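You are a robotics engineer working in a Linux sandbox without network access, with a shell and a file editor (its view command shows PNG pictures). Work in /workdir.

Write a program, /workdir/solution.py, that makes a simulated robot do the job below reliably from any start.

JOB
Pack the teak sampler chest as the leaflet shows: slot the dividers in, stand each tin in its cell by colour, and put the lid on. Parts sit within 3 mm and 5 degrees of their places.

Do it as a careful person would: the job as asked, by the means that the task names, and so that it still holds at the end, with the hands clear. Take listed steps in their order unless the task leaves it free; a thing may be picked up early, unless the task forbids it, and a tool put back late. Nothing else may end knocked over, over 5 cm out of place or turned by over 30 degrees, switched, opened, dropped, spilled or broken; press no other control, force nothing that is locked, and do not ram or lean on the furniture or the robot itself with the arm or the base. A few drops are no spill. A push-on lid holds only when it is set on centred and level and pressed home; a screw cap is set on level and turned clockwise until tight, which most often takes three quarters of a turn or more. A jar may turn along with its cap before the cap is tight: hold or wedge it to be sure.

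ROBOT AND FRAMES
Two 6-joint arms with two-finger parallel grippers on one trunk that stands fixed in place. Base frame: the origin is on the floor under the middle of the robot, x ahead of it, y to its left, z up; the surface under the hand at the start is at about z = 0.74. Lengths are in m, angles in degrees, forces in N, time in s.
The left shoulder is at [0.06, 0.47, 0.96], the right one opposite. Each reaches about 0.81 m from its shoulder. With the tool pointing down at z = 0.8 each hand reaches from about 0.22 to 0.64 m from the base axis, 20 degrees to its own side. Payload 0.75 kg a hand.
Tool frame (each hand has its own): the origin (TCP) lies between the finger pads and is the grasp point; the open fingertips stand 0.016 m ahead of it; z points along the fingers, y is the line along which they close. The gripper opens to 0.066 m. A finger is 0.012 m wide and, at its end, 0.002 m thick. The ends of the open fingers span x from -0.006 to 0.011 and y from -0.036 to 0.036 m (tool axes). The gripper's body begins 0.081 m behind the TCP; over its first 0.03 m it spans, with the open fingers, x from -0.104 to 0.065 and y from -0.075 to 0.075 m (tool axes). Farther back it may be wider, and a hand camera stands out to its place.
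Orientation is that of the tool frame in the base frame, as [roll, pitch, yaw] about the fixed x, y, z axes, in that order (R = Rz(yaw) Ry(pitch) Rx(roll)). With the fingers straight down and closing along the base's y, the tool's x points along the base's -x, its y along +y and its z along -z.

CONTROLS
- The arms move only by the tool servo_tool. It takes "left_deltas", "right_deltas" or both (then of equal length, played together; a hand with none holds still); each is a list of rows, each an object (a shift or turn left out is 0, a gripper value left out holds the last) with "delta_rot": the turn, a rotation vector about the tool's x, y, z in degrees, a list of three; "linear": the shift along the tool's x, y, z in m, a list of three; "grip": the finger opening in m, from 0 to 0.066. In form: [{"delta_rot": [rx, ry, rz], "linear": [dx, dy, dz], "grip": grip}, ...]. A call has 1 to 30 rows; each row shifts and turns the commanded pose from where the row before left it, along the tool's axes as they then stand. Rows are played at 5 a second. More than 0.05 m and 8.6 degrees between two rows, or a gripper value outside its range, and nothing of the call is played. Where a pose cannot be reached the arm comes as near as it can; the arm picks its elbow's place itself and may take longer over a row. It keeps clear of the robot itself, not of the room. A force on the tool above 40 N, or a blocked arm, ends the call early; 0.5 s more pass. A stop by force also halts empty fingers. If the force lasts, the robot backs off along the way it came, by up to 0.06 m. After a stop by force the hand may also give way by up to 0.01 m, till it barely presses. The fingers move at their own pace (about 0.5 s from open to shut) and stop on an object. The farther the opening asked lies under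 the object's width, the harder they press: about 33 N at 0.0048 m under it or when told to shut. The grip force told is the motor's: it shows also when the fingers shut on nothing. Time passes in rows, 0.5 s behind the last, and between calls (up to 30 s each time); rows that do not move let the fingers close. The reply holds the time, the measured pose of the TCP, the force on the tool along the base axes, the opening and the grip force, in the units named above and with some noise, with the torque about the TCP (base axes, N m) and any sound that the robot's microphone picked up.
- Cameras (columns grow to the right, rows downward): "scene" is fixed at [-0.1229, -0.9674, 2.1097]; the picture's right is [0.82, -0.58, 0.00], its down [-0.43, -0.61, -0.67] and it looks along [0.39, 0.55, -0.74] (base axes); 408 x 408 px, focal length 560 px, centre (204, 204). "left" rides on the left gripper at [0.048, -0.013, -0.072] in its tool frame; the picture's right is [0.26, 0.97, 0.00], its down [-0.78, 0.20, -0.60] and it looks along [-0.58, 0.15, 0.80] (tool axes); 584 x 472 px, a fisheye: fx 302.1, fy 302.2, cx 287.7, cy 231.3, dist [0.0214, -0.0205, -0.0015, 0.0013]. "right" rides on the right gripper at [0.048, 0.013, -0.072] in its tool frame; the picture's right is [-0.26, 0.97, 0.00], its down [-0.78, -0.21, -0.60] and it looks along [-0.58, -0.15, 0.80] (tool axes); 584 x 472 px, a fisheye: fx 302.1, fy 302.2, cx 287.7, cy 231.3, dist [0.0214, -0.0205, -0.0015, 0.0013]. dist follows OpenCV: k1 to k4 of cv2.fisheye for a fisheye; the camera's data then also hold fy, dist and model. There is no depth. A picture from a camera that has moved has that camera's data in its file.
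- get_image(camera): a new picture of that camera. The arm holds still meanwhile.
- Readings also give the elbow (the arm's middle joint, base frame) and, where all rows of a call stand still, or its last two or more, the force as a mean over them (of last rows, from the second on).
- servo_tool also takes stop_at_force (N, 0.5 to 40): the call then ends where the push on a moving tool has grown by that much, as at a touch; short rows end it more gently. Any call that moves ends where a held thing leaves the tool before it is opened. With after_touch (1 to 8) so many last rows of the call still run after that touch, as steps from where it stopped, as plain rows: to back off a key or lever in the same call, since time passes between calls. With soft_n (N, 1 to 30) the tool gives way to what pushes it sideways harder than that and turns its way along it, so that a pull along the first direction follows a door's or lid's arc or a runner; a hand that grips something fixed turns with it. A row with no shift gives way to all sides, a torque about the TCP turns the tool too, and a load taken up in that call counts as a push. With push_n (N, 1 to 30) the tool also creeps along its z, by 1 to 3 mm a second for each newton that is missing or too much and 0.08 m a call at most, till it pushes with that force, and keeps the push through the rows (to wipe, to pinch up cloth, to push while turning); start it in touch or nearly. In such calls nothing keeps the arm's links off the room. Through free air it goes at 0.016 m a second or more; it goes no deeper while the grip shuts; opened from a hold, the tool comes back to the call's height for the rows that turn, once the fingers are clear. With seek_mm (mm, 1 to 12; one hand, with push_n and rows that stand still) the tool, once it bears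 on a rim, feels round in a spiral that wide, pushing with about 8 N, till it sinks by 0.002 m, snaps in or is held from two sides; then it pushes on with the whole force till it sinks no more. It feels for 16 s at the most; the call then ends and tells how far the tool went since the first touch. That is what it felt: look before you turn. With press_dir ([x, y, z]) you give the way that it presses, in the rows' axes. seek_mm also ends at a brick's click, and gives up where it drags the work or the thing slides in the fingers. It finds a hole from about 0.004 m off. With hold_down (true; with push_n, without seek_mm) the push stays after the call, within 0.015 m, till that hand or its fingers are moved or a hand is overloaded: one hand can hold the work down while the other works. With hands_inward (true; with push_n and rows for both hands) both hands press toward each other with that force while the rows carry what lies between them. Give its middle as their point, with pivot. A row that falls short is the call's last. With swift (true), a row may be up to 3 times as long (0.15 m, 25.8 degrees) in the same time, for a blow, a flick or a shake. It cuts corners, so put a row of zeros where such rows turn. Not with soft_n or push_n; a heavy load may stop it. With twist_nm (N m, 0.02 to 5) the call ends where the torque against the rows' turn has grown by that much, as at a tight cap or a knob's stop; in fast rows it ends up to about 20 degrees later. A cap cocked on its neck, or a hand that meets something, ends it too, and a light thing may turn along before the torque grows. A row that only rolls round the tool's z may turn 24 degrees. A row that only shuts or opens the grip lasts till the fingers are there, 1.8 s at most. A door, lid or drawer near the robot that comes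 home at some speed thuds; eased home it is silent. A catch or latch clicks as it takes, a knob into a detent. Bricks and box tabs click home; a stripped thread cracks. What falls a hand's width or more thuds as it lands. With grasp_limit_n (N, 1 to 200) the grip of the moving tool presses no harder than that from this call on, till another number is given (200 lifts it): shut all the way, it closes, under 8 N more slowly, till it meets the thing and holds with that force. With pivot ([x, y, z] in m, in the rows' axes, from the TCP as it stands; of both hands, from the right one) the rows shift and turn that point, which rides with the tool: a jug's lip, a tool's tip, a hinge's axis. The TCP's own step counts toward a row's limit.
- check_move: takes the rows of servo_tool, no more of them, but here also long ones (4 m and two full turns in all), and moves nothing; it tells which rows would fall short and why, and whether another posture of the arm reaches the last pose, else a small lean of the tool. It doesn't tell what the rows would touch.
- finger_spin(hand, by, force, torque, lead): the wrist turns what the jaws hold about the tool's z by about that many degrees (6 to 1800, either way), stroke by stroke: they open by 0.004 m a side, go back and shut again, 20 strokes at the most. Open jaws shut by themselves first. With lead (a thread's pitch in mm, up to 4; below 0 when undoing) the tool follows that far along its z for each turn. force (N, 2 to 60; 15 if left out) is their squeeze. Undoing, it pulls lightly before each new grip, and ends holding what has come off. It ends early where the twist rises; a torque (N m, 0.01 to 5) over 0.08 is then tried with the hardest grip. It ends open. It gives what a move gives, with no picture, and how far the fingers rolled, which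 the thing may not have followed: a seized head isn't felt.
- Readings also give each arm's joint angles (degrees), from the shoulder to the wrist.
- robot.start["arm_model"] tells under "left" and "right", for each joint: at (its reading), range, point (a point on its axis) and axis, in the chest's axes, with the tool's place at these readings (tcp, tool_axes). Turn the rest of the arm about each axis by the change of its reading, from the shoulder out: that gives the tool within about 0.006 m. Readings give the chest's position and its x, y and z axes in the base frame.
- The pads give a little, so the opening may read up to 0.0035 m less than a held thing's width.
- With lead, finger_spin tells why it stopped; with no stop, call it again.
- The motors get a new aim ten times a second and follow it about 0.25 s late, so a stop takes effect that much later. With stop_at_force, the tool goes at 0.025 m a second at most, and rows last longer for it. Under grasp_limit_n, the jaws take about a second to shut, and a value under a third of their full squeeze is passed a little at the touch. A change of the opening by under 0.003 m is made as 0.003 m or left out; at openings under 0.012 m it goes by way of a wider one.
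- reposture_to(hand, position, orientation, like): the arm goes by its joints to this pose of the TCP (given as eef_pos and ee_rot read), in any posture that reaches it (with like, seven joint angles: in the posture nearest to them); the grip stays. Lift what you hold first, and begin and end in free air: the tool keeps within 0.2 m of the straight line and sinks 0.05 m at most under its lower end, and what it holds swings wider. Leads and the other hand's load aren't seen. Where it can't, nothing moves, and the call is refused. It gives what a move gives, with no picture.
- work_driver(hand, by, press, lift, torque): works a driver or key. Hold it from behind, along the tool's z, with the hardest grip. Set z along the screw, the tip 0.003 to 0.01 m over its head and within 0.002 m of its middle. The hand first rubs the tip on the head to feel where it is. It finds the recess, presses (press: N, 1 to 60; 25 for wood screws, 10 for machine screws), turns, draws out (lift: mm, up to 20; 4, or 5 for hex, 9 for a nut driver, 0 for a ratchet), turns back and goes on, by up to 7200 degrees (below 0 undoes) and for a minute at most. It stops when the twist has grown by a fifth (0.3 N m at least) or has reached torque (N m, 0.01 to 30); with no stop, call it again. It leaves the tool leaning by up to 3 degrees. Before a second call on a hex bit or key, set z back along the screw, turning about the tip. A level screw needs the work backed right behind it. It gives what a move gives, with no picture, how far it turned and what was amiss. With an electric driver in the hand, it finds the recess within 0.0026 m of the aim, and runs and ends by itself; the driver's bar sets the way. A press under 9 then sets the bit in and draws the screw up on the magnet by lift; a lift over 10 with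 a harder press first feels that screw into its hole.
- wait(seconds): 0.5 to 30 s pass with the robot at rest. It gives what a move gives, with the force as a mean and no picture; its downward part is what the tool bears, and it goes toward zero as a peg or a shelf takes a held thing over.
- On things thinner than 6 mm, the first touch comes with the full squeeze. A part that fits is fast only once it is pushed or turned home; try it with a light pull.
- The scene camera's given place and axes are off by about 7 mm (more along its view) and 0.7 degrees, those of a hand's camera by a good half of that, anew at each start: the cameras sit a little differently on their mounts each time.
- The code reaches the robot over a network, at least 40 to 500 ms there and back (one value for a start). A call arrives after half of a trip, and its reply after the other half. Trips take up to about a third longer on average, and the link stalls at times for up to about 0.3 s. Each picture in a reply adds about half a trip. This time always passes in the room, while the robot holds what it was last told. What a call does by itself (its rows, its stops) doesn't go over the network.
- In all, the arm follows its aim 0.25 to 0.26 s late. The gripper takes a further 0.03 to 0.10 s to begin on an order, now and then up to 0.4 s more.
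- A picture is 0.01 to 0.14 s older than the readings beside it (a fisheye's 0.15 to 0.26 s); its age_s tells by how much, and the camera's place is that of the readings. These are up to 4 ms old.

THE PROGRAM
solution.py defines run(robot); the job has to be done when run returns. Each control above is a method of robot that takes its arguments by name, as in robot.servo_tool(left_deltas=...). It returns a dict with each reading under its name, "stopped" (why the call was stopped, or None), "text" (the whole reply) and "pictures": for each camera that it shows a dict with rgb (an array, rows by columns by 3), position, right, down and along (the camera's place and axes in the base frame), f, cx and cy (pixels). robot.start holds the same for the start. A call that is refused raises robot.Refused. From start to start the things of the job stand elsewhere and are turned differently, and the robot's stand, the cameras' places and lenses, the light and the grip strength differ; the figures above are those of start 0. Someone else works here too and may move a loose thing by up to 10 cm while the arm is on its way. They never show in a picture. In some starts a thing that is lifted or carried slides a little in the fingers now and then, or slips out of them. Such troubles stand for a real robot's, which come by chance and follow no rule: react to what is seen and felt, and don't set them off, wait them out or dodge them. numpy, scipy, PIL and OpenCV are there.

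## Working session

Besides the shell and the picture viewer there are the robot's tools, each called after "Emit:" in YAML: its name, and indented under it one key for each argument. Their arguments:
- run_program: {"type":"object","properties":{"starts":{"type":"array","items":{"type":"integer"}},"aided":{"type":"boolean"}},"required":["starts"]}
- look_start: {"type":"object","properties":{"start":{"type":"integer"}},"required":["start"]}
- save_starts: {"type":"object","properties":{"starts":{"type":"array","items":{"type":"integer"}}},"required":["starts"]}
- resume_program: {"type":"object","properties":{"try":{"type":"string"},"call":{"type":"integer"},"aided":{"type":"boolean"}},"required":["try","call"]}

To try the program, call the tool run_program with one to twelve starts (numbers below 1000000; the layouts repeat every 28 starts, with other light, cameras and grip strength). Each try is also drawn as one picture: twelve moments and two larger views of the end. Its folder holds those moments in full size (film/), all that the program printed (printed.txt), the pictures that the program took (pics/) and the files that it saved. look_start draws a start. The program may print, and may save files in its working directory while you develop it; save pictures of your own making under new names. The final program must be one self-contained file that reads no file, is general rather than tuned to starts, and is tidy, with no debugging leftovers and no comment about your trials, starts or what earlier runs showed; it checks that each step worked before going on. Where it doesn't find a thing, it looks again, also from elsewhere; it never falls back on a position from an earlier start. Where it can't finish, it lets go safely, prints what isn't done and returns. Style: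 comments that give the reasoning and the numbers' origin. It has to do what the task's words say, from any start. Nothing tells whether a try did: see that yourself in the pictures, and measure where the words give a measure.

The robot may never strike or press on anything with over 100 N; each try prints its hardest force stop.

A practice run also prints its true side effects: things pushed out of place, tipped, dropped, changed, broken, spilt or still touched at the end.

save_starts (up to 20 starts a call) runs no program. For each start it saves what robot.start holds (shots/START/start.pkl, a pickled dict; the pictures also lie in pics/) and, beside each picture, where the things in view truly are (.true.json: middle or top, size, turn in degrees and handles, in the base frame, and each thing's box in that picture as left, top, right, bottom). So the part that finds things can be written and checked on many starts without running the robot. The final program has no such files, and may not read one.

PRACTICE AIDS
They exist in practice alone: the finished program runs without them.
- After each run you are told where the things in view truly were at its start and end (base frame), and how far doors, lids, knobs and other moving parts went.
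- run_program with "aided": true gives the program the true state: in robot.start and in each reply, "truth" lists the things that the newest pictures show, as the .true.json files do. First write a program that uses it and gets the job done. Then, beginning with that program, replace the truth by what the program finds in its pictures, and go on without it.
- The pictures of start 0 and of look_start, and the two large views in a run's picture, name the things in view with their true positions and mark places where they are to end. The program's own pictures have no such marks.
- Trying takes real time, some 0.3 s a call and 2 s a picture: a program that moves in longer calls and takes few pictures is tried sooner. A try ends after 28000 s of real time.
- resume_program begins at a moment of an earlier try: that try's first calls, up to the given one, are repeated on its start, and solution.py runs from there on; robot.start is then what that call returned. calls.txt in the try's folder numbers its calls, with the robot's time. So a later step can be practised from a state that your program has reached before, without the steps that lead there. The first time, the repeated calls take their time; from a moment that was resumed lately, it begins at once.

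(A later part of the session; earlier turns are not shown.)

View /workdir/out/t.png

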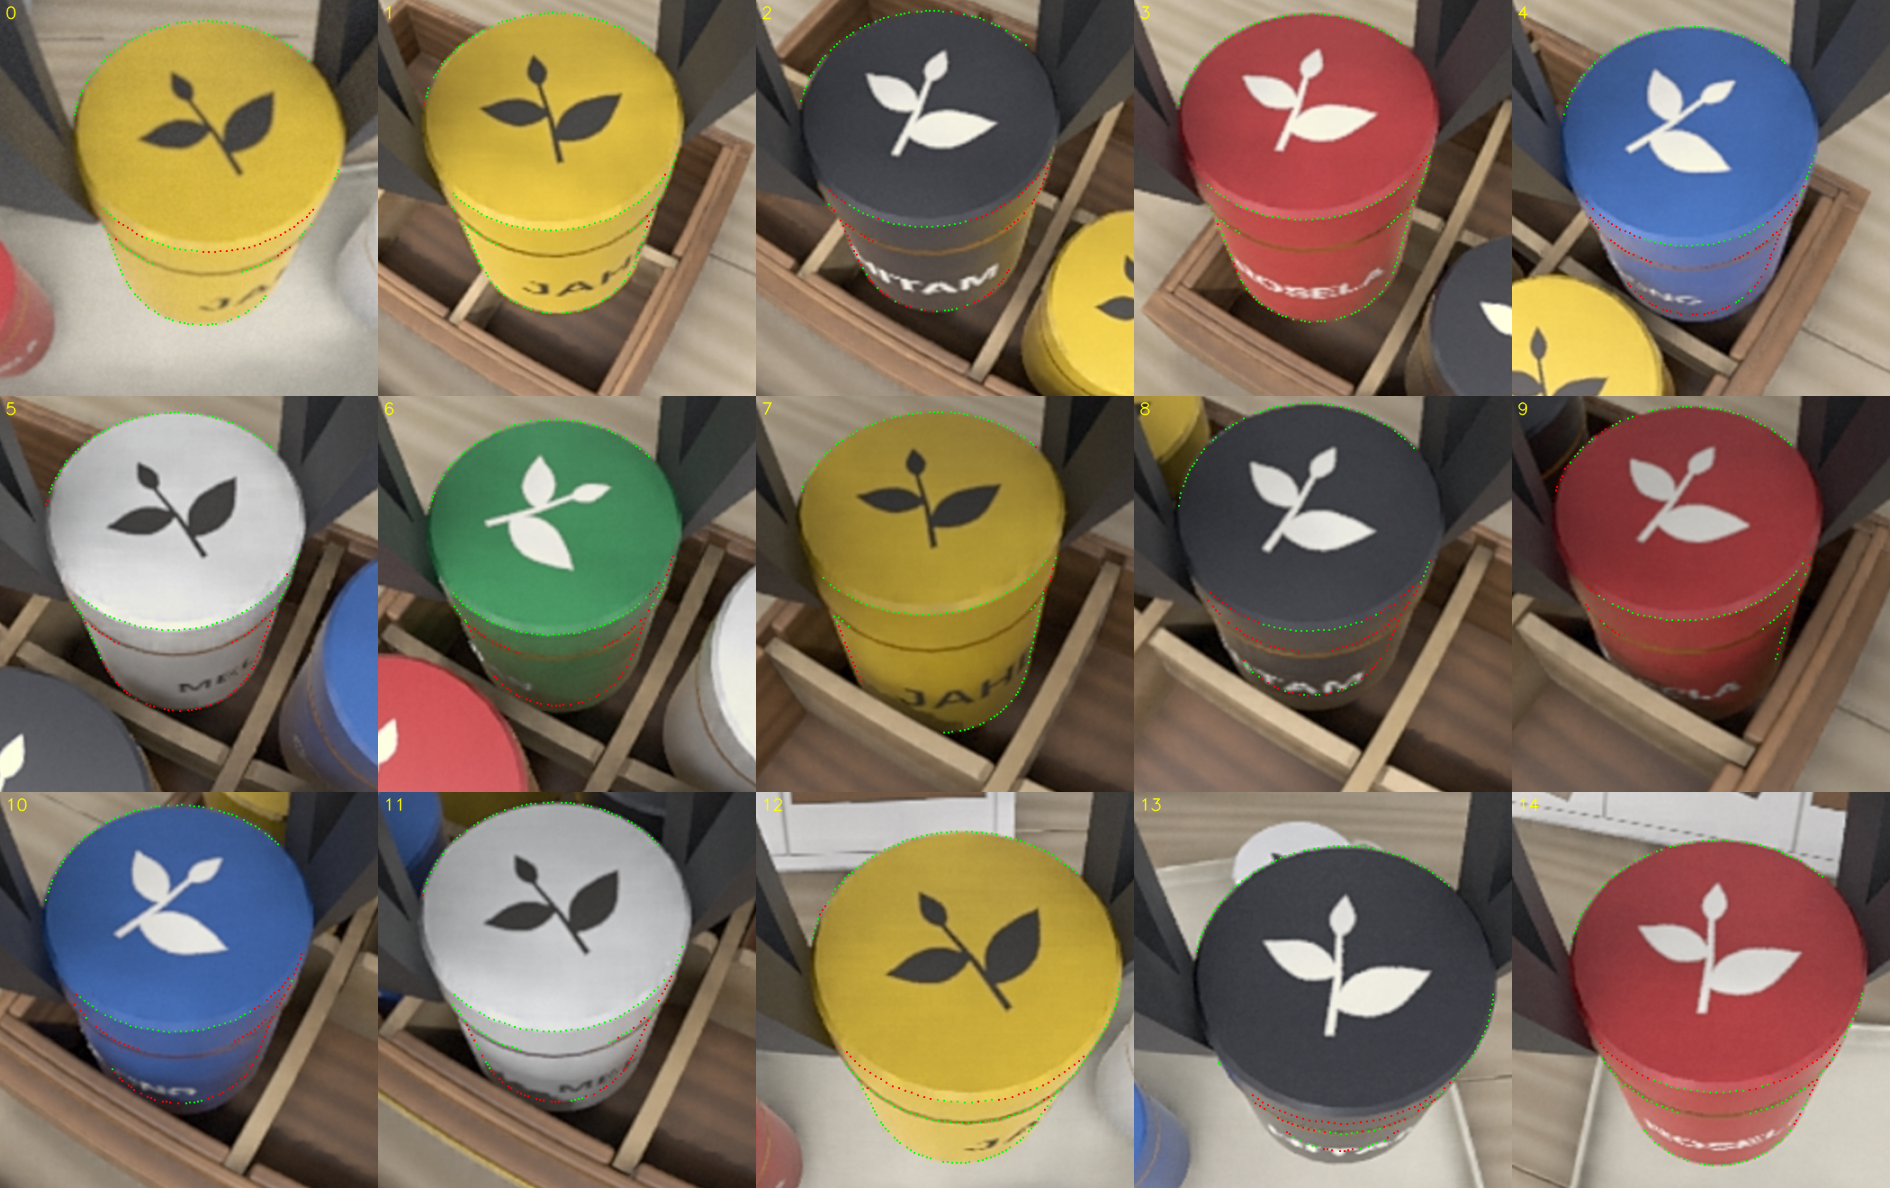

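```bash
cd /workdir && wc -l src/*.py dev/* && cat src/10_geometry.py src/20_shapes.py
```

```text
   118 src/10_geometry.py
   109 src/20_shapes.py
   295 src/30_vision.py
   122 src/40_world.py
   131 src/50_arm.py
    49 src/60_parts.py
   206 src/70_eyes.py
   270 src/80_job.py
     3 dev/build.sh
    52 dev/cal1.py
    61 dev/cal2.py
    15 dev/chest1.py
    19 dev/chest2.py
    18 dev/chest3.py
    23 dev/col.py
    18 dev/col2.py
     7 dev/col3.py
    81 dev/collect.py
    13 dev/crop.py
    24 dev/err1.py
    13 dev/errs.py
    10 dev/fing0.py
    26 dev/fing1.py
    40 dev/fing2.py
    10 dev/fric1.py
    19 dev/fric2.py
    12 dev/fric3.py
    23 dev/fric4.py
    52 dev/geo.py
    17 dev/judge.py
    24 dev/kin.py
    14 dev/leaf.py
   100 dev/lib.py
    39 dev/lib0.py
    13 dev/logs.py
    23 dev/ortho.py
    32 dev/param_shapes.py
    27 dev/parts1.py
    32 dev/rec.py
    16 dev/sheet.py
    33 dev/shots.py
    20 dev/story.py
    17 dev/tile.py
    24 dev/tinfit.py
    26 dev/tinfit2.py
     8 dev/trace.py
     5 dev/v1.py
    27 dev/x_fric.py
    25 dev/x_fric2.py
     9 dev/zoom.py
  2370 total
from collections import namedtuple
from functools import lru_cache
from itertools import product

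import cv2
import numpy as np
from scipy import ndimage
from scipy.spatial import ConvexHull
from scipy.spatial.transform import Rotation

cv2.setNumThreads(1)
MM, DEG = 1e-3, np.pi / 180
TABLE = 0.74


# ---------------------------------------------------------------------------
# Poses are 4 x 4 matrices; a small change of a pose is a shift and a rotation
# vector, both in the pose's own axes.
# ---------------------------------------------------------------------------

def pose(place=(0, 0, 0), axes=np.eye(3)):
    T = np.eye(4)
    T[:3, :3], T[:3, 3] = axes, place
    return T


def inv(T):
    return pose(-T[:3, :3].T @ T[:3, 3], T[:3, :3].T)


def apply(T, points):
    return np.asarray(points) @ T[:3, :3].T + T[:3, 3]


def exp6(change):
    return pose(change[:3], cv2.Rodrigues(np.array(change[3:], float))[0])


def log6(T):
    return np.r_[T[:3, 3], Rotation.from_matrix(T[:3, :3]).as_rotvec()]


def rot_y(a):
    return np.array([[np.cos(a), 0, np.sin(a)], [0, 1, 0], [-np.sin(a), 0, np.cos(a)]])


def rot_z(a):
    return np.array([[np.cos(a), -np.sin(a), 0], [np.sin(a), np.cos(a), 0], [0, 0, 1]])


def flat(x, y, z, yaw=0.0):
    return pose((x, y, z), rot_z(yaw))


def yaw_of(T):
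    return np.arctan2(T[1, 0], T[0, 0])


def wrap(angle, period=2 * np.pi):
    return (angle + period / 2) % period - period / 2


def ramp(x, zero, one):
    return np.clip((x - zero) / (one - zero), 0, 1)


def carry(T):
    """Turns a small change given in a frame into the same change in T's axes."""
    R, (x, y, z) = T[:3, :3], T[:3, 3]
    cross = np.array([[0, -z, y], [z, 0, -x], [-y, x, 0]])
    return np.block([[R.T, -R.T @ cross], [np.zeros((3, 3)), R.T]])


# ---------------------------------------------------------------------------
# The arm: three links and a ball wrist, as in robot.start["arm_model"].
# ---------------------------------------------------------------------------

SHOULDER = {"left": np.array([0.06, 0.47, 0.96]), "right": np.array([0.06, -0.47, 0.96])}
UPPER_ARM, FOREARM, HAND = np.array([0.06, 0, 0.3]), 0.3, 0.1997


def joint_frames(side, q):
    """The frame that each joint turns, and last the tool's."""
    waist = pose(SHOULDER[side], rot_z(q[0]))
    shoulder = waist @ pose(axes=rot_y(q[1]))
    elbow = shoulder @ pose(UPPER_ARM, rot_y(q[2]))
    forearm = elbow @ pose((0, 0, FOREARM), rot_z(q[3]))
    wrist = forearm @ pose(axes=rot_y(q[4]))
    return waist, shoulder, elbow, forearm, wrist, wrist @ pose((0, 0, HAND), rot_z(q[5]))


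def tool_pose(side, q):
    return joint_frames(side, q)[-1]


def joints_for(side, T):
    """Elbow-up joint angles; the elbow is straight where T lies too far."""
    w = T[:3, 3] - HAND * T[:3, 2] - SHOULDER[side]
    upper, kink = np.linalg.norm(UPPER_ARM), np.arctan2(UPPER_ARM[0], UPPER_ARM[2])
    bend = np.arccos(np.clip((w @ w - upper ** 2 - FOREARM ** 2) / (2 * upper * FOREARM), -1, 1))
    waist = np.arctan2(w[1], w[0])
    shoulder = (np.arctan2(np.hypot(w[0], w[1]), w[2]) - kink
                - np.arctan2(FOREARM * np.sin(bend), upper + FOREARM * np.cos(bend)))
    M = (rot_z(waist) @ rot_y(shoulder + bend + kink)).T @ T[:3, :3]
    return np.array([waist, shoulder, bend + kink, np.arctan2(M[1, 2], M[0, 2]),
                     np.arccos(np.clip(M[2, 2], -1, 1)), np.arctan2(M[2, 1], -M[2, 0])])


def joint_jacobian(side, q):
    """The tool's small change, in its own axes, for each joint's."""
    frames = joint_frames(side, q)
    return np.stack([carry(inv(frame) @ frames[-1])[:, 3 + axis]
                     for frame, axis in zip(frames, (2, 1, 1, 2, 1, 2))], 1)


def pointing(yaw, lean=0.0):
    """Tool axes with the fingers down, the camera looking toward yaw, leant that way."""
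    return rot_z(yaw) @ rot_y(-lean) @ np.diag([-1.0, 1, -1])


# ---------------------------------------------------------------------------
# Shapes: unions of convex solids, each of one stuff, in mm about the middle
# of the thing's foot.
# ---------------------------------------------------------------------------

(NOTHING, ROBOT, TEAK, GROOVE, BIRCH, BRASS,
 YELLOW, BLACK, RED, BLUE, WHITE, GREEN) = range(12)
STEP = 1.0 * MM


class Shape:
    def __init__(self, *solids):
        planes, points, along, faces, owner = [], [], [], [], []
        for number, (_, corners) in enumerate(solids):
            corners = np.array(corners) * MM
            hull = ConvexHull(corners)
            own, face = np.unique(hull.equations.round(7), axis=0, return_inverse=True)
            face = face.ravel()
            planes.append(own)
            for i, k in np.argwhere(face[:, None] < face[hull.neighbors]):
                a, b = corners[np.delete(hull.simplices[i], k)]
                count = int(np.ceil(np.linalg.norm(b - a) / STEP))
                points.append(a + np.outer((np.arange(count) + 0.5) / count, b - a))
                along += [(b - a) / count] * count
                faces += [own[[face[i], face[hull.neighbors[i, k]]], :3]] * count
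                owner += [number] * count
        self.stuff = np.array([stuff for stuff, _ in solids])
        self.corners = np.vstack([corners for _, corners in solids]) * MM
        self.planes = np.vstack(planes).astype("f4")
        self.solid = np.repeat(np.arange(len(solids)), [len(p) for p in planes])
        self.first = np.searchsorted(self.solid, np.arange(len(solids)))
        self.points, self.along = np.vstack(points), np.array(along)
        self.faces, self.owner = np.array(faces), np.array(owner)
        self.sharp = (self.faces[:, 0] * self.faces[:, 1]).sum(1) < 0.5
        self.middle = (self.corners.min(0) + self.corners.max(0)) / 2
        self.radius = np.linalg.norm(self.corners - self.middle, axis=1).max()

    def cast(self, eye, rays):
        """Depth (inf for a miss), solid and upward part of the face that each ray meets."""
        slope = self.planes[:, :3] @ rays.T.astype("f4")
        slope[slope == 0] = 1e-9
        t = -(self.planes @ np.r_[eye, 1].astype("f4"))[:, None] / slope
        entering = np.where(slope < 0, t, -np.inf)
        enter = np.maximum.reduceat(entering, self.first)
        leave = np.minimum.reduceat(np.where(slope > 0, t, np.inf), self.first)
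        enter[(enter > leave) | (enter < 0)] = np.inf
        solid = enter.argmin(0)
        plane = np.where(self.solid[:, None] == solid, entering, -np.inf).argmax(0)
        return enter.min(0), solid, self.planes[plane, 2]

    def gap(self, points):
        """How far at least the nearest of these points lies outside."""
        return np.maximum.reduceat(self.planes[:, :3] @ points.T + self.planes[:, 3:], self.first).min()


def box(stuff, xs, ys, zs):
    return stuff, [(x, y, z) for x in xs for y in ys for z in zs]


def turned(stuff, *rings, sides=28):
    """A round solid from (radius, height) rings."""
    angles = np.arange(sides) * 2 * np.pi / sides
    grow = 2 / (1 + np.cos(np.pi / sides))
    return stuff, [(grow * r * np.cos(a), grow * r * np.sin(a), z) for r, z in rings for a in angles]


def both(v):
    return -v, v


def chest_shape():
    """182 x 128 on 3 mm feet: a shoulder at 40, a lip up to 48, six grooves 5 wide."""
    solids = [box(TEAK, both(91), both(64), (3.1, 12.7))]
    for s in (-1, 1):
        solids += [box(TEAK, (s * 84, s * 91), both(64), (3.1, 40)),
                   box(TEAK, both(91), (s * 57, s * 64), (3.1, 40)),
                   box(TEAK, (s * 79.3, s * 85.3), both(58.3), (5, 48)),
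                   box(TEAK, both(85.3), (s * 52.3, s * 58.3), (5, 48)),
                   box(GROOVE, (s * 79.25, s * 83), both(2.6), (12.7, 48.05))]
        solids += [box(GROOVE, (x - 2.6, x + 2.6), (s * 52.25, s * 56), (12.7, 48.05)) for x in both(27)]
    return Shape(*solids)


CHEST = chest_shape()
# The long divider is notched from above, the short ones from below.
LONG = Shape(box(BIRCH, both(82), both(2), (0, 16)),
             *[box(BIRCH, xs, both(2), (0, 32)) for xs in ((-82, -29.55), both(24.45), (29.55, 82))])
SHORT = Shape(box(BIRCH, both(55), both(2), (16, 32)),
              *[box(BIRCH, xs, both(2), (0, 32)) for xs in ((-55, -2.55), (2.55, 55))])
LID = Shape(box(TEAK, both(91), both(64), (0, 40)), turned(BRASS, (9, 39), (9, 54), sides=16),
            turned(BRASS, (11, 54), (11, 60), (9, 62), sides=16))


def tin_shape(colour):
    return Shape(turned(colour, (21.5, 0), (21.5, 46)), turned(colour, (22.5, 46), (22.5, 58)))


@lru_cache(8)
def gripper_shape(opening):
    """Two fingers, each a wedge on a root, and the body; measured from their outlines."""
    wedge = [(8.64, 0, 16), (-1.2, 0, 16), (8.64, 2, 16), (-1.2, 2, 16), (19.03, 24.37, -36.06),
             (19.03, 4, -36.06), (-27.03, 7.12, -56), (-22, 24.37, -50)]
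    root = [(x, y, z) for y in (6.9, 24.4) for x, z in
            ((19, -36), (27.9, -46), (29, -52), (19, -65), (19, -85), (-16.5, -85), (-16.5, -56))]
    return Shape(*[(ROBOT, (np.array(part) + (0, opening / MM / 2, 0)) * (1, side, 1))
                   for side in (1, -1) for part in (wedge, root)],
                 box(ROBOT, (-104, 19), both(75), (-111, -81)))
```

```bash
cd /workdir && cat src/30_vision.py src/40_world.py
```

```text
# ---------------------------------------------------------------------------
# Pictures
# ---------------------------------------------------------------------------

def colour_of(rgb):
    """Red over green and green over blue, as logarithms, and the brightness."""
    r, g, b = np.moveaxis(rgb + 3, -1, 0)
    return np.log(r / g), np.log(g / b), (r + g + b) / 3


def likeness(stuff, rgb):
    """How much (0 to 1) colours look like a stuff, once the table is balanced to grey.

    Shade and sheen move a colour along a = 0.55 b; across that line teak lies
    0.14 from the table, the birch dividers, the trays and all greys.
    """
    a, b, light = colour_of(rgb)
    red = a - 0.55 * b
    if stuff in (TEAK, GROOVE):
        return ramp(red, 0.02, 0.12) * ramp(red, 0.45, 0.3)
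    if stuff == BIRCH:
        return ramp(b, -0.15, 0.15) * ramp(red, 0.12, 0.04) * ramp(red, -0.15, -0.07)
    if stuff in (BRASS, YELLOW):
        return ramp(b, 0.2, 0.6) * ramp(red, 0.02, -0.12) * ramp(a, -0.15, -0.02)
    if stuff == RED:
        return ramp(red, 0.2, 0.55)
    if stuff == GREEN:
        return ramp(red, -0.1, -0.5) * ramp(a, -0.1, -0.3)
    if stuff == BLUE:
        return ramp(b, -0.25, -0.6) * ramp(a, -0.1, -0.3)
    grey = ramp(abs(red), 0.13, 0.06) * ramp(b, -0.48, -0.33)
    if stuff == WHITE:
        return grey * ramp(b, 0.0, -0.16) * ramp(light, 70, 150)
    return grey * ramp(b, 0.12, -0.02) * ramp(light, 130, 55)


def table_colour(rgb):
    """The commonest bright, warm colour of a picture that is mostly table."""
    a, b, light = colour_of(cv2.GaussianBlur(rgb.astype("f4"), (0, 0), 1.0))
    warm = (light > 80) & (a + b > 0.15)
    counts, a_bins, b_bins = np.histogram2d(a[warm], b[warm], 40, [[-0.1, 0.3], [0.05, 0.45]])
    i, j = np.unravel_index(ndimage.gaussian_filter(counts, 1.5).argmax(), counts.shape)
    return a_bins[i] + 0.005, b_bins[j] + 0.005


def camera_pose(picture):
    u, _, v = np.linalg.svd(np.stack([picture[axis] for axis in ("right", "down", "along")], 1))
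    return pose(picture["position"], u @ v)


class View:
    """A picture with its lens. Points are given in the camera's axes."""

    def __init__(self, camera, picture, balance):
        self.camera = camera
        self.focal = np.array([picture["f"], picture.get("fy", picture["f"])])
        self.centre = np.array([picture["cx"], picture["cy"]])
        self.dist = picture.get("dist")
        a, b = balance
        gains = np.exp([-a, 0, b]).astype("f4")
        self.rgb = (picture["rgb"].astype("f4") + 3) * gains - 3
        self.size = np.array(self.rgb.shape[1::-1])
        self.clear = np.ones(self.rgb.shape[:2], bool)

    def mask(self, scene):
        """The pixels that these shapes cover, with some 3 px to spare."""
        grid = np.stack(np.meshgrid(*[np.arange(1.5, n, 4) for n in self.size]), -1)
        met = np.isfinite(cast(scene, self.rays(grid.reshape(-1, 2)))[0]).reshape(grid.shape[:2])
        return cv2.resize(met.astype("f4"), tuple(self.size)) > 0.02

    def project(self, points):
        xy, z = points[..., :2], points[..., 2:]
        if self.dist is None:
            return self.centre + self.focal * xy / z
        r = np.linalg.norm(xy, axis=-1, keepdims=True) + 1e-12
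        angle = np.arctan2(r, z)
        return self.centre + self.focal * xy / r * angle * self.bulge(np.minimum(angle, 1.4))

    def bulge(self, angle):
        return np.polyval([*self.dist[::-1], 1], angle ** 2)

    def rays(self, pixels):
        xy = (pixels - self.centre) / self.focal
        r = np.linalg.norm(xy, axis=-1, keepdims=True) + 1e-12
        angle = np.arctan(r) if self.dist is None else r
        for _ in range(0 if self.dist is None else 5):
            angle = r / self.bulge(angle)
        return np.concatenate([xy / r * np.sin(angle), np.cos(angle)], -1)

    def shows(self, pixels, margin=4):
        """Within the picture and the fisheye's bright circle (318 px), and not behind fingers."""
        inside = ((pixels > margin) & (pixels < self.size - 1 - margin)).all(-1)
        column, row = np.moveaxis(np.where(inside[..., None], pixels + 0.5, 0).astype(int), -1, 0)
        return inside & self.clear[row, column] & (np.linalg.norm(pixels - self.centre, axis=-1) < 318 - margin)

    def sample(self, pixels):
        pixels = pixels.astype("f4")
        return cv2.remap(self.rgb, pixels[..., 0], pixels[..., 1], cv2.INTER_CUBIC,
                         borderMode=cv2.BORDER_REPLICATE).clip(0)


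def cast(scene, rays):
    """Depth, thing, solid, stuff and upwardness of what rays meet in [(shape, pose), ...]."""
    depth = np.full(len(rays), np.inf)
    thing, solid, stuff = np.full((3, len(rays)), [[-1], [-1], [NOTHING]])
    upward = np.zeros(len(rays))
    for number, (shape, T) in enumerate(scene):
        middle = apply(T, shape.middle)
        near = np.flatnonzero(middle @ middle - np.maximum(rays @ middle, 0) ** 2 < shape.radius ** 2)
        if len(near):
            t, which, up = shape.cast(inv(T)[:3, 3], rays[near] @ T[:3, :3])
            won = t < depth[near]
            at = near[won]
            depth[at], thing[at], solid[at], upward[at] = t[won], number, which[won], up[won]
            stuff[at] = shape.stuff[which[won]]
    return depth, thing, solid, stuff, upward


class Outline:
    """The edges of a thing that a view should show, as points some pixels apart.

    Rays cast on both sides of each point tell whether it is hidden and which
    stuffs meet there; each normal points from the edge's own stuff outward.
    """

    def __init__(self, view, shape, T, others, spacing=4.0):
        self.view = view
        facing = np.einsum("nkj,nj->nk", shape.faces, inv(T)[:3, 3] - shape.points) > 0
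        index = np.flatnonzero((facing[:, 0] != facing[:, 1]) | (facing.all(1) & shape.sharp))
        points = apply(T, shape.points[index])
        pixels = view.project(points)
        along = view.project(points + shape.along[index] @ T[:3, :3].T * 0.1) - pixels
        length = 10 * np.linalg.norm(along, axis=1) + 1e-9
        keep = view.shows(pixels) & (np.diff(np.cumsum(length) // spacing, prepend=0) > 0)
        index, points, pixels = index[keep], points[keep], pixels[keep]
        normals = along[keep, ::-1] * (10, -10) / length[keep, None]

        sides = pixels + np.multiply.outer([-2, -0.05, 0.05, 2], normals)
        met = cast([(shape, T), *others], view.rays(sides.reshape(-1, 2)))
        met = [m.reshape(4, -1) for m in met]
        depth, thing, solid = met[:3]
        own = (thing == 0) & (solid == shape.owner[index])
        turn = (own[2] & ~own[1]) | (own[2] & own[1] & (met[4][2] > met[4][1]))
        depth, thing, solid, stuff, upward, own = [np.where(turn, m[::-1], m) for m in (*met, own)]
        normals[turn] *= -1

        distance = np.linalg.norm(points, axis=1)
        open_to_view = own[1] & (depth[1:3].min(0) > distance - 1.5 * MM)
        meets_other = stuff[1] != stuff[2]
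        overhangs = depth[2] > distance + 4 * MM
        crease = own[2] & (upward[1] - upward[2] > 0.5)
        clean = (stuff[0] == stuff[1]) & (stuff[3] == stuff[2])
        if shape.stuff[0] == ROBOT:
            keep = open_to_view & clean & meets_other
        else:
            clean |= (stuff[1] == GROOVE) & (stuff[2] == TEAK)
            keep = open_to_view & clean & (stuff[2] != ROBOT) & (meets_other | overhangs | crease)
        self.index = index[keep]
        self.points, self.pixels, self.normals = shape.points[self.index], pixels[keep], normals[keep]
        self.inner, self.outer = stuff[1, keep], stuff[2, keep]
        # Tops are lighter than sides, grooves and fingers darker than all around them.
        self.lighter = np.select([(self.inner == GROOVE) | (self.inner == ROBOT), crease[keep]], [-1, 1], 0)
        nudged = [view.project(apply(T @ exp6(1e-5 * e), self.points)) for e in np.eye(6)]
        self.jacobian = np.einsum("knj,nj->nk", nudged - self.pixels, self.normals) / 1e-5

    def candidates(self, reach, most=4):
        """Offsets along the normals (px) where the picture has such an edge, and their merit."""
        offsets = np.arange(-np.ceil(reach) - 2.5, np.ceil(reach) + 2.6, 0.5)
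        line = self.pixels[:, None] + offsets[:, None] * self.normals[:, None]
        tangent = (self.normals[:, ::-1] * (1, -1))[:, None]
        colours = sum(self.view.sample(line + k * tangent) for k in (-1.3, 0, 1.3)) / 3
        slope = ndimage.gaussian_filter1d(colours, 1.2, axis=1, order=1)
        colours = ndimage.uniform_filter1d(colours, 3, axis=1)
        inner, outer, light = colours[:, 1:-9], colours[:, 9:-1], colours[:, 5:-5].mean(2)
        steep = np.linalg.norm(slope, axis=2)
        before, here, after = steep[:, 4:-6], steep[:, 5:-5], steep[:, 6:-4]
        merit = ramp(here / (light + 20), 0.015, 0.06) * (here > before) * (here >= after)
        merit *= slope[:, 5:-5].sum(2) * self.lighter[:, None] <= 0
        merit *= self.view.shows(line[:, 5:-5])
        for own, other in set(zip(self.inner, self.outer)):
            rows = (self.inner == own) & (self.outer == other)
            inside, outside = likeness(own, inner[rows]), likeness(own, outer[rows])
            if own == GROOVE:
                merit[rows] *= outside
            elif own == other:
                merit[rows] *= 0.6 * np.minimum(inside, outside)
            else:
                merit[rows] *= ramp(inside, 0.1, 0.6) * (0.1 + 0.9 * ramp(inside - outside, 0, 0.3))
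        best = np.argsort(-merit, axis=1)[:, :most]
        before, here, after, merit = [np.take_along_axis(m, best, 1) for m in (before, here, after, merit)]
        fine = 0.25 * (after - before) / np.maximum(2 * here - before - after, 1e-6)
        return offsets[5:-5][best] + fine.clip(-0.5, 0.5), merit


def settle(jacobian, offsets, merit, changes, widths):
    """Draws each of many guesses onto the edges near it, ever more narrowly.

    Changes are in units of the prior's spread. Neighbouring points err alike,
    so each counts as if it were good to 1 px, not to the 0.3 px it scatters by.
    """
    pairs = (jacobian[:, :, None] * jacobian[:, None, :]).reshape(-1, 36)
    for width in widths:
        miss = offsets - (changes @ jacobian.T)[..., None]
        pull = merit * np.exp(-0.5 * np.minimum((miss / width) ** 2, 60))
        total = pull.sum(2)
        aim = (pull * offsets).sum(2) / (total + 1e-12)
        weight = total / (total + 0.15) / max(1.0, width) ** 2
        stiffness = (weight @ pairs).reshape(-1, 6, 6)
        changes = np.linalg.solve(stiffness + np.eye(6), ((weight * aim) @ jacobian)[..., None])[..., 0]
    miss = offsets - (changes @ jacobian.T)[..., None]
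    support = (merit * np.exp(-0.5 * np.minimum((miss / max(widths[-1], 0.8)) ** 2, 60))).max(2)
    return changes, stiffness, support


Sighting = namedtuple("Sighting", "pose information pull share least points")


def fit(view, shape, T, spread, others):
    """Fits a thing's pose in the camera's axes to the picture.

    spread is the covariance of T. Gives the pose, the picture's information
    about it with the pull that the prior still balances, and the share of the
    border points that were found, of all and of its least found stuff; None if
    too little of the thing is in view.
    """
    root = np.linalg.cholesky(spread + 1e-12 * np.eye(6))
    change, chance = np.zeros(6), np.random.default_rng(0)
    for stage in range(3):
        moved = T @ exp6(root @ change)
        outline = Outline(view, shape, moved, others, spacing=(5, 4, 3)[stage])
        if len(outline.points) < 12:
            return None
        jacobian = outline.jacobian @ root
        wide = np.percentile(np.linalg.norm(jacobian, axis=1), 80)
        reach = np.clip(3 * wide, 4, 60) if stage == 0 else np.clip(wide, 3, 6) if stage == 1 else 2.5
        offsets, merit = outline.candidates(reach, 6 if reach > 10 else 3)
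        offsets = offsets + (jacobian @ change)[:, None]
        if stage == 0:
            guesses = chance.normal(size=(int(np.clip(8 * wide ** 1.5, 12, 400)), 6)) * 1.2
            guesses[0] = 0
            widths = [w for w in (8, 5, 3.5, 2.5) if w < wide] + [2, 1.5]
            guesses, _, support = settle(jacobian, offsets, merit, guesses, widths)
            guesses = guesses[np.argsort((guesses ** 2).sum(1) - 2 * support.sum(1))[:30]]
            widths = [1.5, 1.2, 1, 1, 0.8]
        else:
            guesses, widths = change[None], [1.2, 1, 0.8, 0.7, 0.6, 0.6]
        guesses, stiffness, support = settle(jacobian, offsets, merit, guesses, widths)
        best = np.argmax(2 * support.sum(1) - (guesses ** 2).sum(1))
        change = guesses[best]
    unroot = np.linalg.inv(root)
    fit.last = outline, offsets - (jacobian @ change)[:, None], merit, support[best]
    border = outline.inner != outline.outer
    groups = [border & (outline.inner == stuff) for stuff in set(shape.stuff)]
    shares = [support[best, group].mean() for group in groups if group.sum() >= 12]
    if not shares:
        return None
    return Sighting(T @ exp6(root @ change), unroot.T @ stiffness[best] @ unroot, unroot.T @ change,
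                    support[best, border].mean(), min(shares), border.sum())


CELL = 2.5 * MM
GRID = np.stack(np.meshgrid(np.arange(0.16, 0.76, CELL), np.arange(-0.62, 0.62, CELL), indexing="ij"), -1)


def likely_places(view, camera, stuff, heights, half, most=4):
    """Where on the table an upright thing may stand: [(score, x, y, yaw), ...].

    Its footprint is where the picture shows its stuff at all these heights;
    that map is matched with a rectangle (or, for one half size, a disc) and a
    clear margin round it.
    """
    like = likeness(stuff, cv2.GaussianBlur(view.rgb, (0, 0), 0.7)) - 0.5
    footprint = np.inf
    for z in heights:
        pixels = view.project(apply(inv(camera), np.dstack([GRID, np.full(GRID.shape[:2], z)]))).astype("f4")
        seen = cv2.remap(like, pixels[..., 0], pixels[..., 1], cv2.INTER_LINEAR) * view.shows(pixels)
        footprint = np.minimum(footprint, seen)
    steps = np.arange(-np.ceil(np.linalg.norm(half) / CELL) - 7, np.ceil(np.linalg.norm(half) / CELL) + 8) * CELL
    x, y = np.meshgrid(steps, steps, indexing="ij")
    yaws = [0.0] if len(half) == 1 else np.arange(0, 180, 4 if min(half) < 0.01 else 9) * DEG
    scores = []
    for yaw in yaws:
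        along, across = x * np.cos(yaw) + y * np.sin(yaw), y * np.cos(yaw) - x * np.sin(yaw)
        beyond = (np.hypot(x, y) - half[0] if len(half) == 1
                  else np.maximum(abs(along) - half[0], abs(across) - half[1]))
        inside, margin = beyond < 0, (beyond > 5 * MM) & (beyond < 15 * MM)
        if len(half) == 2:
            margin = margin + 3.0 * (margin & (abs(across) < half[1]) & (min(half) < 0.01))
        scores.append(cv2.filter2D(footprint, -1, (inside / inside.sum() - margin / margin.sum()).astype("f4"),
                                   borderType=cv2.BORDER_CONSTANT))
    score, which = np.max(scores, 0), np.argmax(scores, 0)
    peaks = np.argwhere((score == ndimage.maximum_filter(score, 13)) & (score > 0.3))
    return sorted(((score[i, j], *GRID[i, j], yaws[which[i, j]]) for i, j in peaks), reverse=True)[:most]


# ---------------------------------------------------------------------------
# What is known of the world: one Kalman filter over the arms' errors, the
# cameras' mounts and the things' poses. Seeing a thing that stands level on
# the table thus also calibrates the arm that looks.
# ---------------------------------------------------------------------------

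SIDES = ("left", "right")
# Each joint reads off by a constant, and by some play that changes as it moves.
JOINT_OFFSET = np.array([1.6, 0.8, 0.8, 3.2, 2.2, 2.2]) * DEG
JOINT_PLAY = np.array([0.1, 0.1, 0.1, 0.3, 0.25, 0.2]) * DEG


def spread(shift, turn):
    """A covariance from deviations in mm and degrees (one each, or one an axis)."""
    return np.diag(np.r_[np.ones(3) * shift * MM, np.ones(3) * turn * DEG] ** 2)


class World:
    def __init__(self):
        self.value, self.slot, self.parent, self.shape = {}, {}, {}, {}
        self.covariance = np.zeros((0, 0))
        self.joints, self.opening = {}, {}
        for side in SIDES:
            self.put((side, "offset"), np.zeros(6), np.diag(JOINT_OFFSET ** 2))
            self.put((side, "play"), np.zeros(6), np.diag(JOINT_PLAY ** 2))

    def put(self, name, value, covariance, parent=None):
        """Forgets what was known of name and starts it afresh."""
        if name not in self.slot:
            self.slot[name] = slice(len(self.covariance), len(self.covariance) + 6)
            self.covariance = np.pad(self.covariance, (0, 6))
        at = self.slot[name]
        self.covariance[at] = self.covariance[:, at] = 0
        self.covariance[at, at] = covariance
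        self.value[name], self.parent[name] = value, parent

    def lose(self, name):
        """Keeps of a thing only where it last was, as a place to begin the search."""
        self.put(name, self.where(name), spread(1, 1))
        self.shape.pop(name, None)

    def loosen(self, name, covariance):
        self.covariance[self.slot[name], self.slot[name]] += covariance

    def turn_about(self, name):
        """Turns a thing's axes by half a turn about its z."""
        at, half_turn = self.slot[name], flat(0, 0, 0, np.pi)
        self.value[name] = self.value[name] @ half_turn
        self.covariance[at] = carry(half_turn) @ self.covariance[at]
        self.covariance[:, at] = self.covariance[:, at] @ carry(half_turn).T

    def arm_read(self, side, joints, opening):
        moved = abs(joints - self.joints.get(side, joints))
        kept = np.exp(-(moved + 0.2 * moved.max()) / (5 * DEG))
        at = self.slot[side, "play"]
        self.covariance[at] *= kept[:, None]
        self.covariance[:, at] *= kept
        self.covariance[at, at] += np.diag((1 - kept ** 2) * JOINT_PLAY ** 2)
        self.value[side, "play"] = self.value[side, "play"] * kept
        self.joints[side], self.opening[side] = joints, opening

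    def joint_error(self, side):
        return self.value[side, "offset"] + self.value[side, "play"]

    def frame(self, name):
        """A tool's, camera's or thing's pose in the base frame, and its Jacobian."""
        J = np.zeros((6, len(self.covariance)))
        if name is None:
            return np.eye(4), J
        if name in SIDES:
            q = self.joints[name] + self.joint_error(name)
            J[:, self.slot[name, "offset"]] = J[:, self.slot[name, "play"]] = joint_jacobian(name, q)
            return tool_pose(name, q), J
        above, J = self.frame(self.parent[name])
        J = carry(self.value[name]) @ J
        J[:, self.slot[name]] += np.eye(6)
        return above @ self.value[name], J

    def where(self, name):
        return self.frame(name)[0]

    def between(self, base, name):
        (A, JA), (B, JB) = self.frame(base), self.frame(name)
        T = inv(A) @ B
        return T, JB - carry(T) @ JA

    def doubt(self, base, name):
        J = self.between(base, name)[1]
        return J @ self.covariance @ J.T

    def absorb(self, base, name, seen, information, pull=np.zeros(6)):
        """Takes in that name was seen at a pose in base's axes (iterated Kalman update)."""
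        before, step = dict(self.value), np.zeros(len(self.covariance))
        for _ in range(3):
            T, J = self.between(base, name)
            shared = self.covariance @ J.T
            gain = shared @ np.linalg.inv(np.eye(6) + information @ (J @ shared + spread(0.1, 0.04)))
            step = gain @ (information @ (log6(inv(T) @ seen) + J @ step) + pull)
            for key, value in before.items():
                part = step[self.slot[key]]
                self.value[key] = value + part if value.ndim == 1 else value @ exp6(part)
        self.covariance -= gain @ information @ shared.T
        self.covariance = (self.covariance + self.covariance.T) / 2

    def scene(self, camera, without=()):
        """The grippers and things as [(shape, pose in the camera's axes), ...]."""
        to_camera = inv(self.where(camera))
        shapes = {side: gripper_shape(round(self.opening[side], 4)) for side in SIDES} | self.shape
        return [(shape, to_camera @ self.where(name)) for name, shape in shapes.items() if name not in without]

    def room(self, tool, opening, without):
        """The least gap between a gripper at this pose and the things."""
        points = apply(tool, gripper_shape(opening).points[::5])
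        return min([shape.gap(apply(inv(self.where(name)), points))
                    for name, shape in self.shape.items() if name != without], default=1.0)

    def sight(self, view, name, slack=spread(0.6, 0.3)):
        T = self.between(view.camera, name)[0]
        shape = gripper_shape(round(self.opening[name], 4)) if name in SIDES else self.shape[name]
        return fit(view, shape, T, self.doubt(view.camera, name) + slack, self.scene(view.camera, [name]))
```

```bash
cd /workdir && cat src/50_arm.py src/60_parts.py
```

```text
# ---------------------------------------------------------------------------
# Moving an arm. A joint stays where it is until its command is a band's width
# away, so the command is laid at the band's edge on the side it is to go to.
# ---------------------------------------------------------------------------

# Command less reading for a joint going down and going up, from slow sweeps.
BAND = np.array([[-0.12, -2.35, -0.62, -0.08, -0.45, -0.15],
                 [0.18, -0.12, -0.03, 0.12, 0.10, 0.22]]) * DEG
WIDE = 0.066


class Setback(Exception):
    """A step did not work; it may be tried again from a fresh look."""


class Defeat(Exception):
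    """The job cannot be finished."""


def pose_read(reply, side):
    turn = Rotation.from_euler("xyz", reply[side + "_ee_rot"], degrees=True)
    return pose(reply[side + "_eef_pos"], turn.as_matrix())


class Arm:
    def __init__(self, robot, world, side, hear):
        self.robot, self.world, self.side, self.hear = robot, world, side, hear
        self.camera = (side, "camera")
        self.band = BAND.copy()
        self.command = self.held = self.width = None

    @property
    def joints(self):
        return self.world.joints[self.side]

    @property
    def tool(self):
        return self.world.where(self.side)

    @property
    def opening(self):
        return self.world.opening[self.side]

    def joints_to(self, T):
        """What the joints will read when the tool truly is at T."""
        return joints_for(self.side, T) - self.world.joint_error(self.side)

    def reaches(self, T):
        """With room for the band, short of the joints' ends and of the robot's trunk."""
        q = joints_for(self.side, T) / DEG
        return (q[2] > 24 and -25 < q[1] < 68 and q[2] < 140 and abs(q[3]) < 100 and 15 < q[4] < 118
                and abs(q[5]) < 165 and np.hypot(*T[:2, 3]) > 0.255)

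    def resync(self, T):
        """Rows only add to the command; a move to a stated pose makes it known."""
        reply = self.robot.reposture_to(hand=self.side, position=T[:3, 3].tolist(),
                                        orientation=Rotation.from_matrix(T[:3, :3]).as_euler("xyz", True).tolist())
        self.command = T
        self.hear(reply)

    def serve(self, rows, **options):
        """One call; after a stop, or a push of the robot's own, the command is made known again."""
        reply = self.robot.servo_tool(**{self.side + "_deltas": rows}, **options)
        self.hear(reply)
        stopped = reply["stopped"] or any(key.startswith(self.side + " hand") for key in reply)
        if stopped or options:
            NOTE("stopped", text=reply["text"])
            self.resync(tool_pose(self.side, self.joints + self.band.mean(0)))
        if self.held and self.opening < self.width / 2:
            name, self.held = self.held, None
            self.world.lose(name)
            raise Setback(f"the {name} slipped out of the fingers")
        if stopped:
            raise Setback(f"the {self.side} arm was stopped")

    def play(self, commands, grip=None, rest=0):
        """Plays commanded joint angles as rows."""
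        rows = []
        for q in commands:
            whole = log6(inv(self.command) @ tool_pose(self.side, q))
            parts = int(max(np.linalg.norm(whole[:3]) / 0.049, np.linalg.norm(whole[3:]) / (8.4 * DEG))) + 1
            start = self.command
            for part in range(1, parts + 1):
                T = start @ exp6(whole * part / parts)
                row, self.command = log6(inv(self.command) @ T), T
                rows.append({"linear": row[:3].tolist(), "delta_rot": (row[3:] / DEG).tolist()})
        rows += [{"linear": [0, 0, 0]} for _ in range(rest)]
        if grip is not None:
            rows[0]["grip"] = grip
        for first in range(0, len(rows), 30):
            self.serve(rows[first:first + 30])

    def lag(self):
        return joints_for(self.side, self.command) - self.joints

    def follow(self, path, grip=None, free=True, rest=2):
        """Goes through joint readings; a joint with next to no way to go is left stuck."""
        way = np.diff([self.joints, *path], axis=0)
        lag, going, commands = self.lag(), np.zeros(6, int), []
        moves = abs(way).sum(0) > 0.04 * DEG
        for q, step in zip(path, way):
            going = np.where(moves & (abs(step) > 0.04 * DEG / len(path)), np.sign(step), going).astype(int)
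            lag = np.where(going != 0, self.band[(going > 0) * 1, range(6)], lag)
            commands.append(np.where(moves, q, self.joints) + lag)
        self.play(commands, grip, rest)
        if free:
            miss = ((self.lag() - lag) * abs(going)).clip(-0.5 * DEG, 0.5 * DEG)
            self.band[(going > 0) * 1, range(6)] += 0.3 * miss
            self.band[(going < 0) * 1, range(6)] += 0.1 * miss
        NOTE("move", side=self.side, miss=self.joints - path[-1], way=way.sum(0), rows=len(path))

    def go(self, T, pace=0.035, **how):
        """Takes the TCP straight to T; the tool turns as the joints' own blend would."""
        first, last = self.joints, self.joints_to(T)
        a, b = tool_pose(self.side, first), tool_pose(self.side, last)
        turn = abs((last - first) @ [-1, 0, 0, 0, 0, 1]) + abs(last - first)[3:5].max() / 2
        count = int(max(np.linalg.norm(b[:3, 3] - a[:3, 3]) / pace, turn / (7 * DEG))) + 1
        path = [joints_for(self.side, pose(a[:3, 3] + (b[:3, 3] - a[:3, 3]) * t,
                                           tool_pose(self.side, first + (last - first) * t)[:3, :3]))
                for t in np.arange(1, count) / count]
        self.follow([*path, last], **how)

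    def miss(self, T):
        """How far (m) and by what angle the tool is from T."""
        off = log6(inv(self.tool) @ T)
        return np.linalg.norm(off[:3]), np.linalg.norm(off[3:])

    def grip(self, opening):
        self.play([], grip=opening, rest=3)


# ---------------------------------------------------------------------------
# The parts, in the leaflet's order. The chest's x runs along it and its brass
# plate, the front, is on its -y side; cells are 54 mm apart, the floor at 13.
# ---------------------------------------------------------------------------

# shape; heights (mm) and half sizes (mm) of the footprint that is searched for;
# holds: (x, y, z of the fingertips in mm, the way the hand faces in degrees);
# width held and opening on the way down (mm); seat in the chest (mm); the ways
# the hand may face there; height (mm) of the foot where it enters the chest.
Part = namedtuple("Part", "shape heights half holds width opening leeway seat facings entry tight watched")


def short_divider(x):
    """Held 18 mm off its middle, so that the fingers come down beside the long one."""
    return Part(SHORT, (8, 28), (55, 3), [(-18, 0, 19, 0), (18, 0, 19, 180)], 4, 30, 1.5,
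                (x, 0, 13), (90, -90), 48, (0.6, 0.35), True)


def tin(colour, column, row):
    """The fingers stand on the cell's diagonal, where the neighbours leave room."""
    return Part(tin_shape(colour), (44, 57), (21,), [(0, 0, 43, yaw) for yaw in range(0, 360, 15)],
                45, 66, 2.5, (54 * column, 27 * row, 13), (45, 135, -45, -135), 48, (1.8, 1.8), False)


PARTS = {
    "chest": Part(CHEST, (5, 44), (88, 61), [(0, y, 25, yaw) for y in both(58) for yaw in (0, 180)]
                  + [(x, 0, 25, yaw) for x in both(85) for yaw in (90, -90)], 12, 46, 4, None, None, None, None, False),
    "long divider": Part(LONG, (8, 28), (82, 3), [(0, 0, 19, 0), (0, 0, 19, 180)], 4, 30, 1.5,
                         (0, 0, 13), (0, 180), 48, (0.7, 0.35), True),
    "first short divider": short_divider(-27),
    "second short divider": short_divider(27),
    "yellow tin": tin(YELLOW, -1, 1), "black tin": tin(BLACK, 0, 1), "red tin": tin(RED, 1, 1),
    "blue tin": tin(BLUE, -1, -1), "white tin": tin(WHITE, 0, -1), "green tin": tin(GREEN, 1, -1),
    "lid": Part(LID, (3, 39), (90, 63), [(0, 0, 45, 0), (0, 0, 45, 180)], 22, 50, 1.5,
                (0, 0, 40), (0, 180), 48, (0.5, 0.5), True),
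}
FINGERTIPS = np.array([3.7, 0, 16]) * MM
TRAY_FLOOR = TABLE + 4 * MM


def hold_pose(hold, lean):
    """The tool's pose in the thing's axes; it leans about the line along which it closes."""
    return pose(np.array(hold[:3]) * MM, pointing(hold[3] * DEG, lean * DEG)) @ pose(-FINGERTIPS)


def raised(T, by):
    return pose((0, 0, by)) @ T
```

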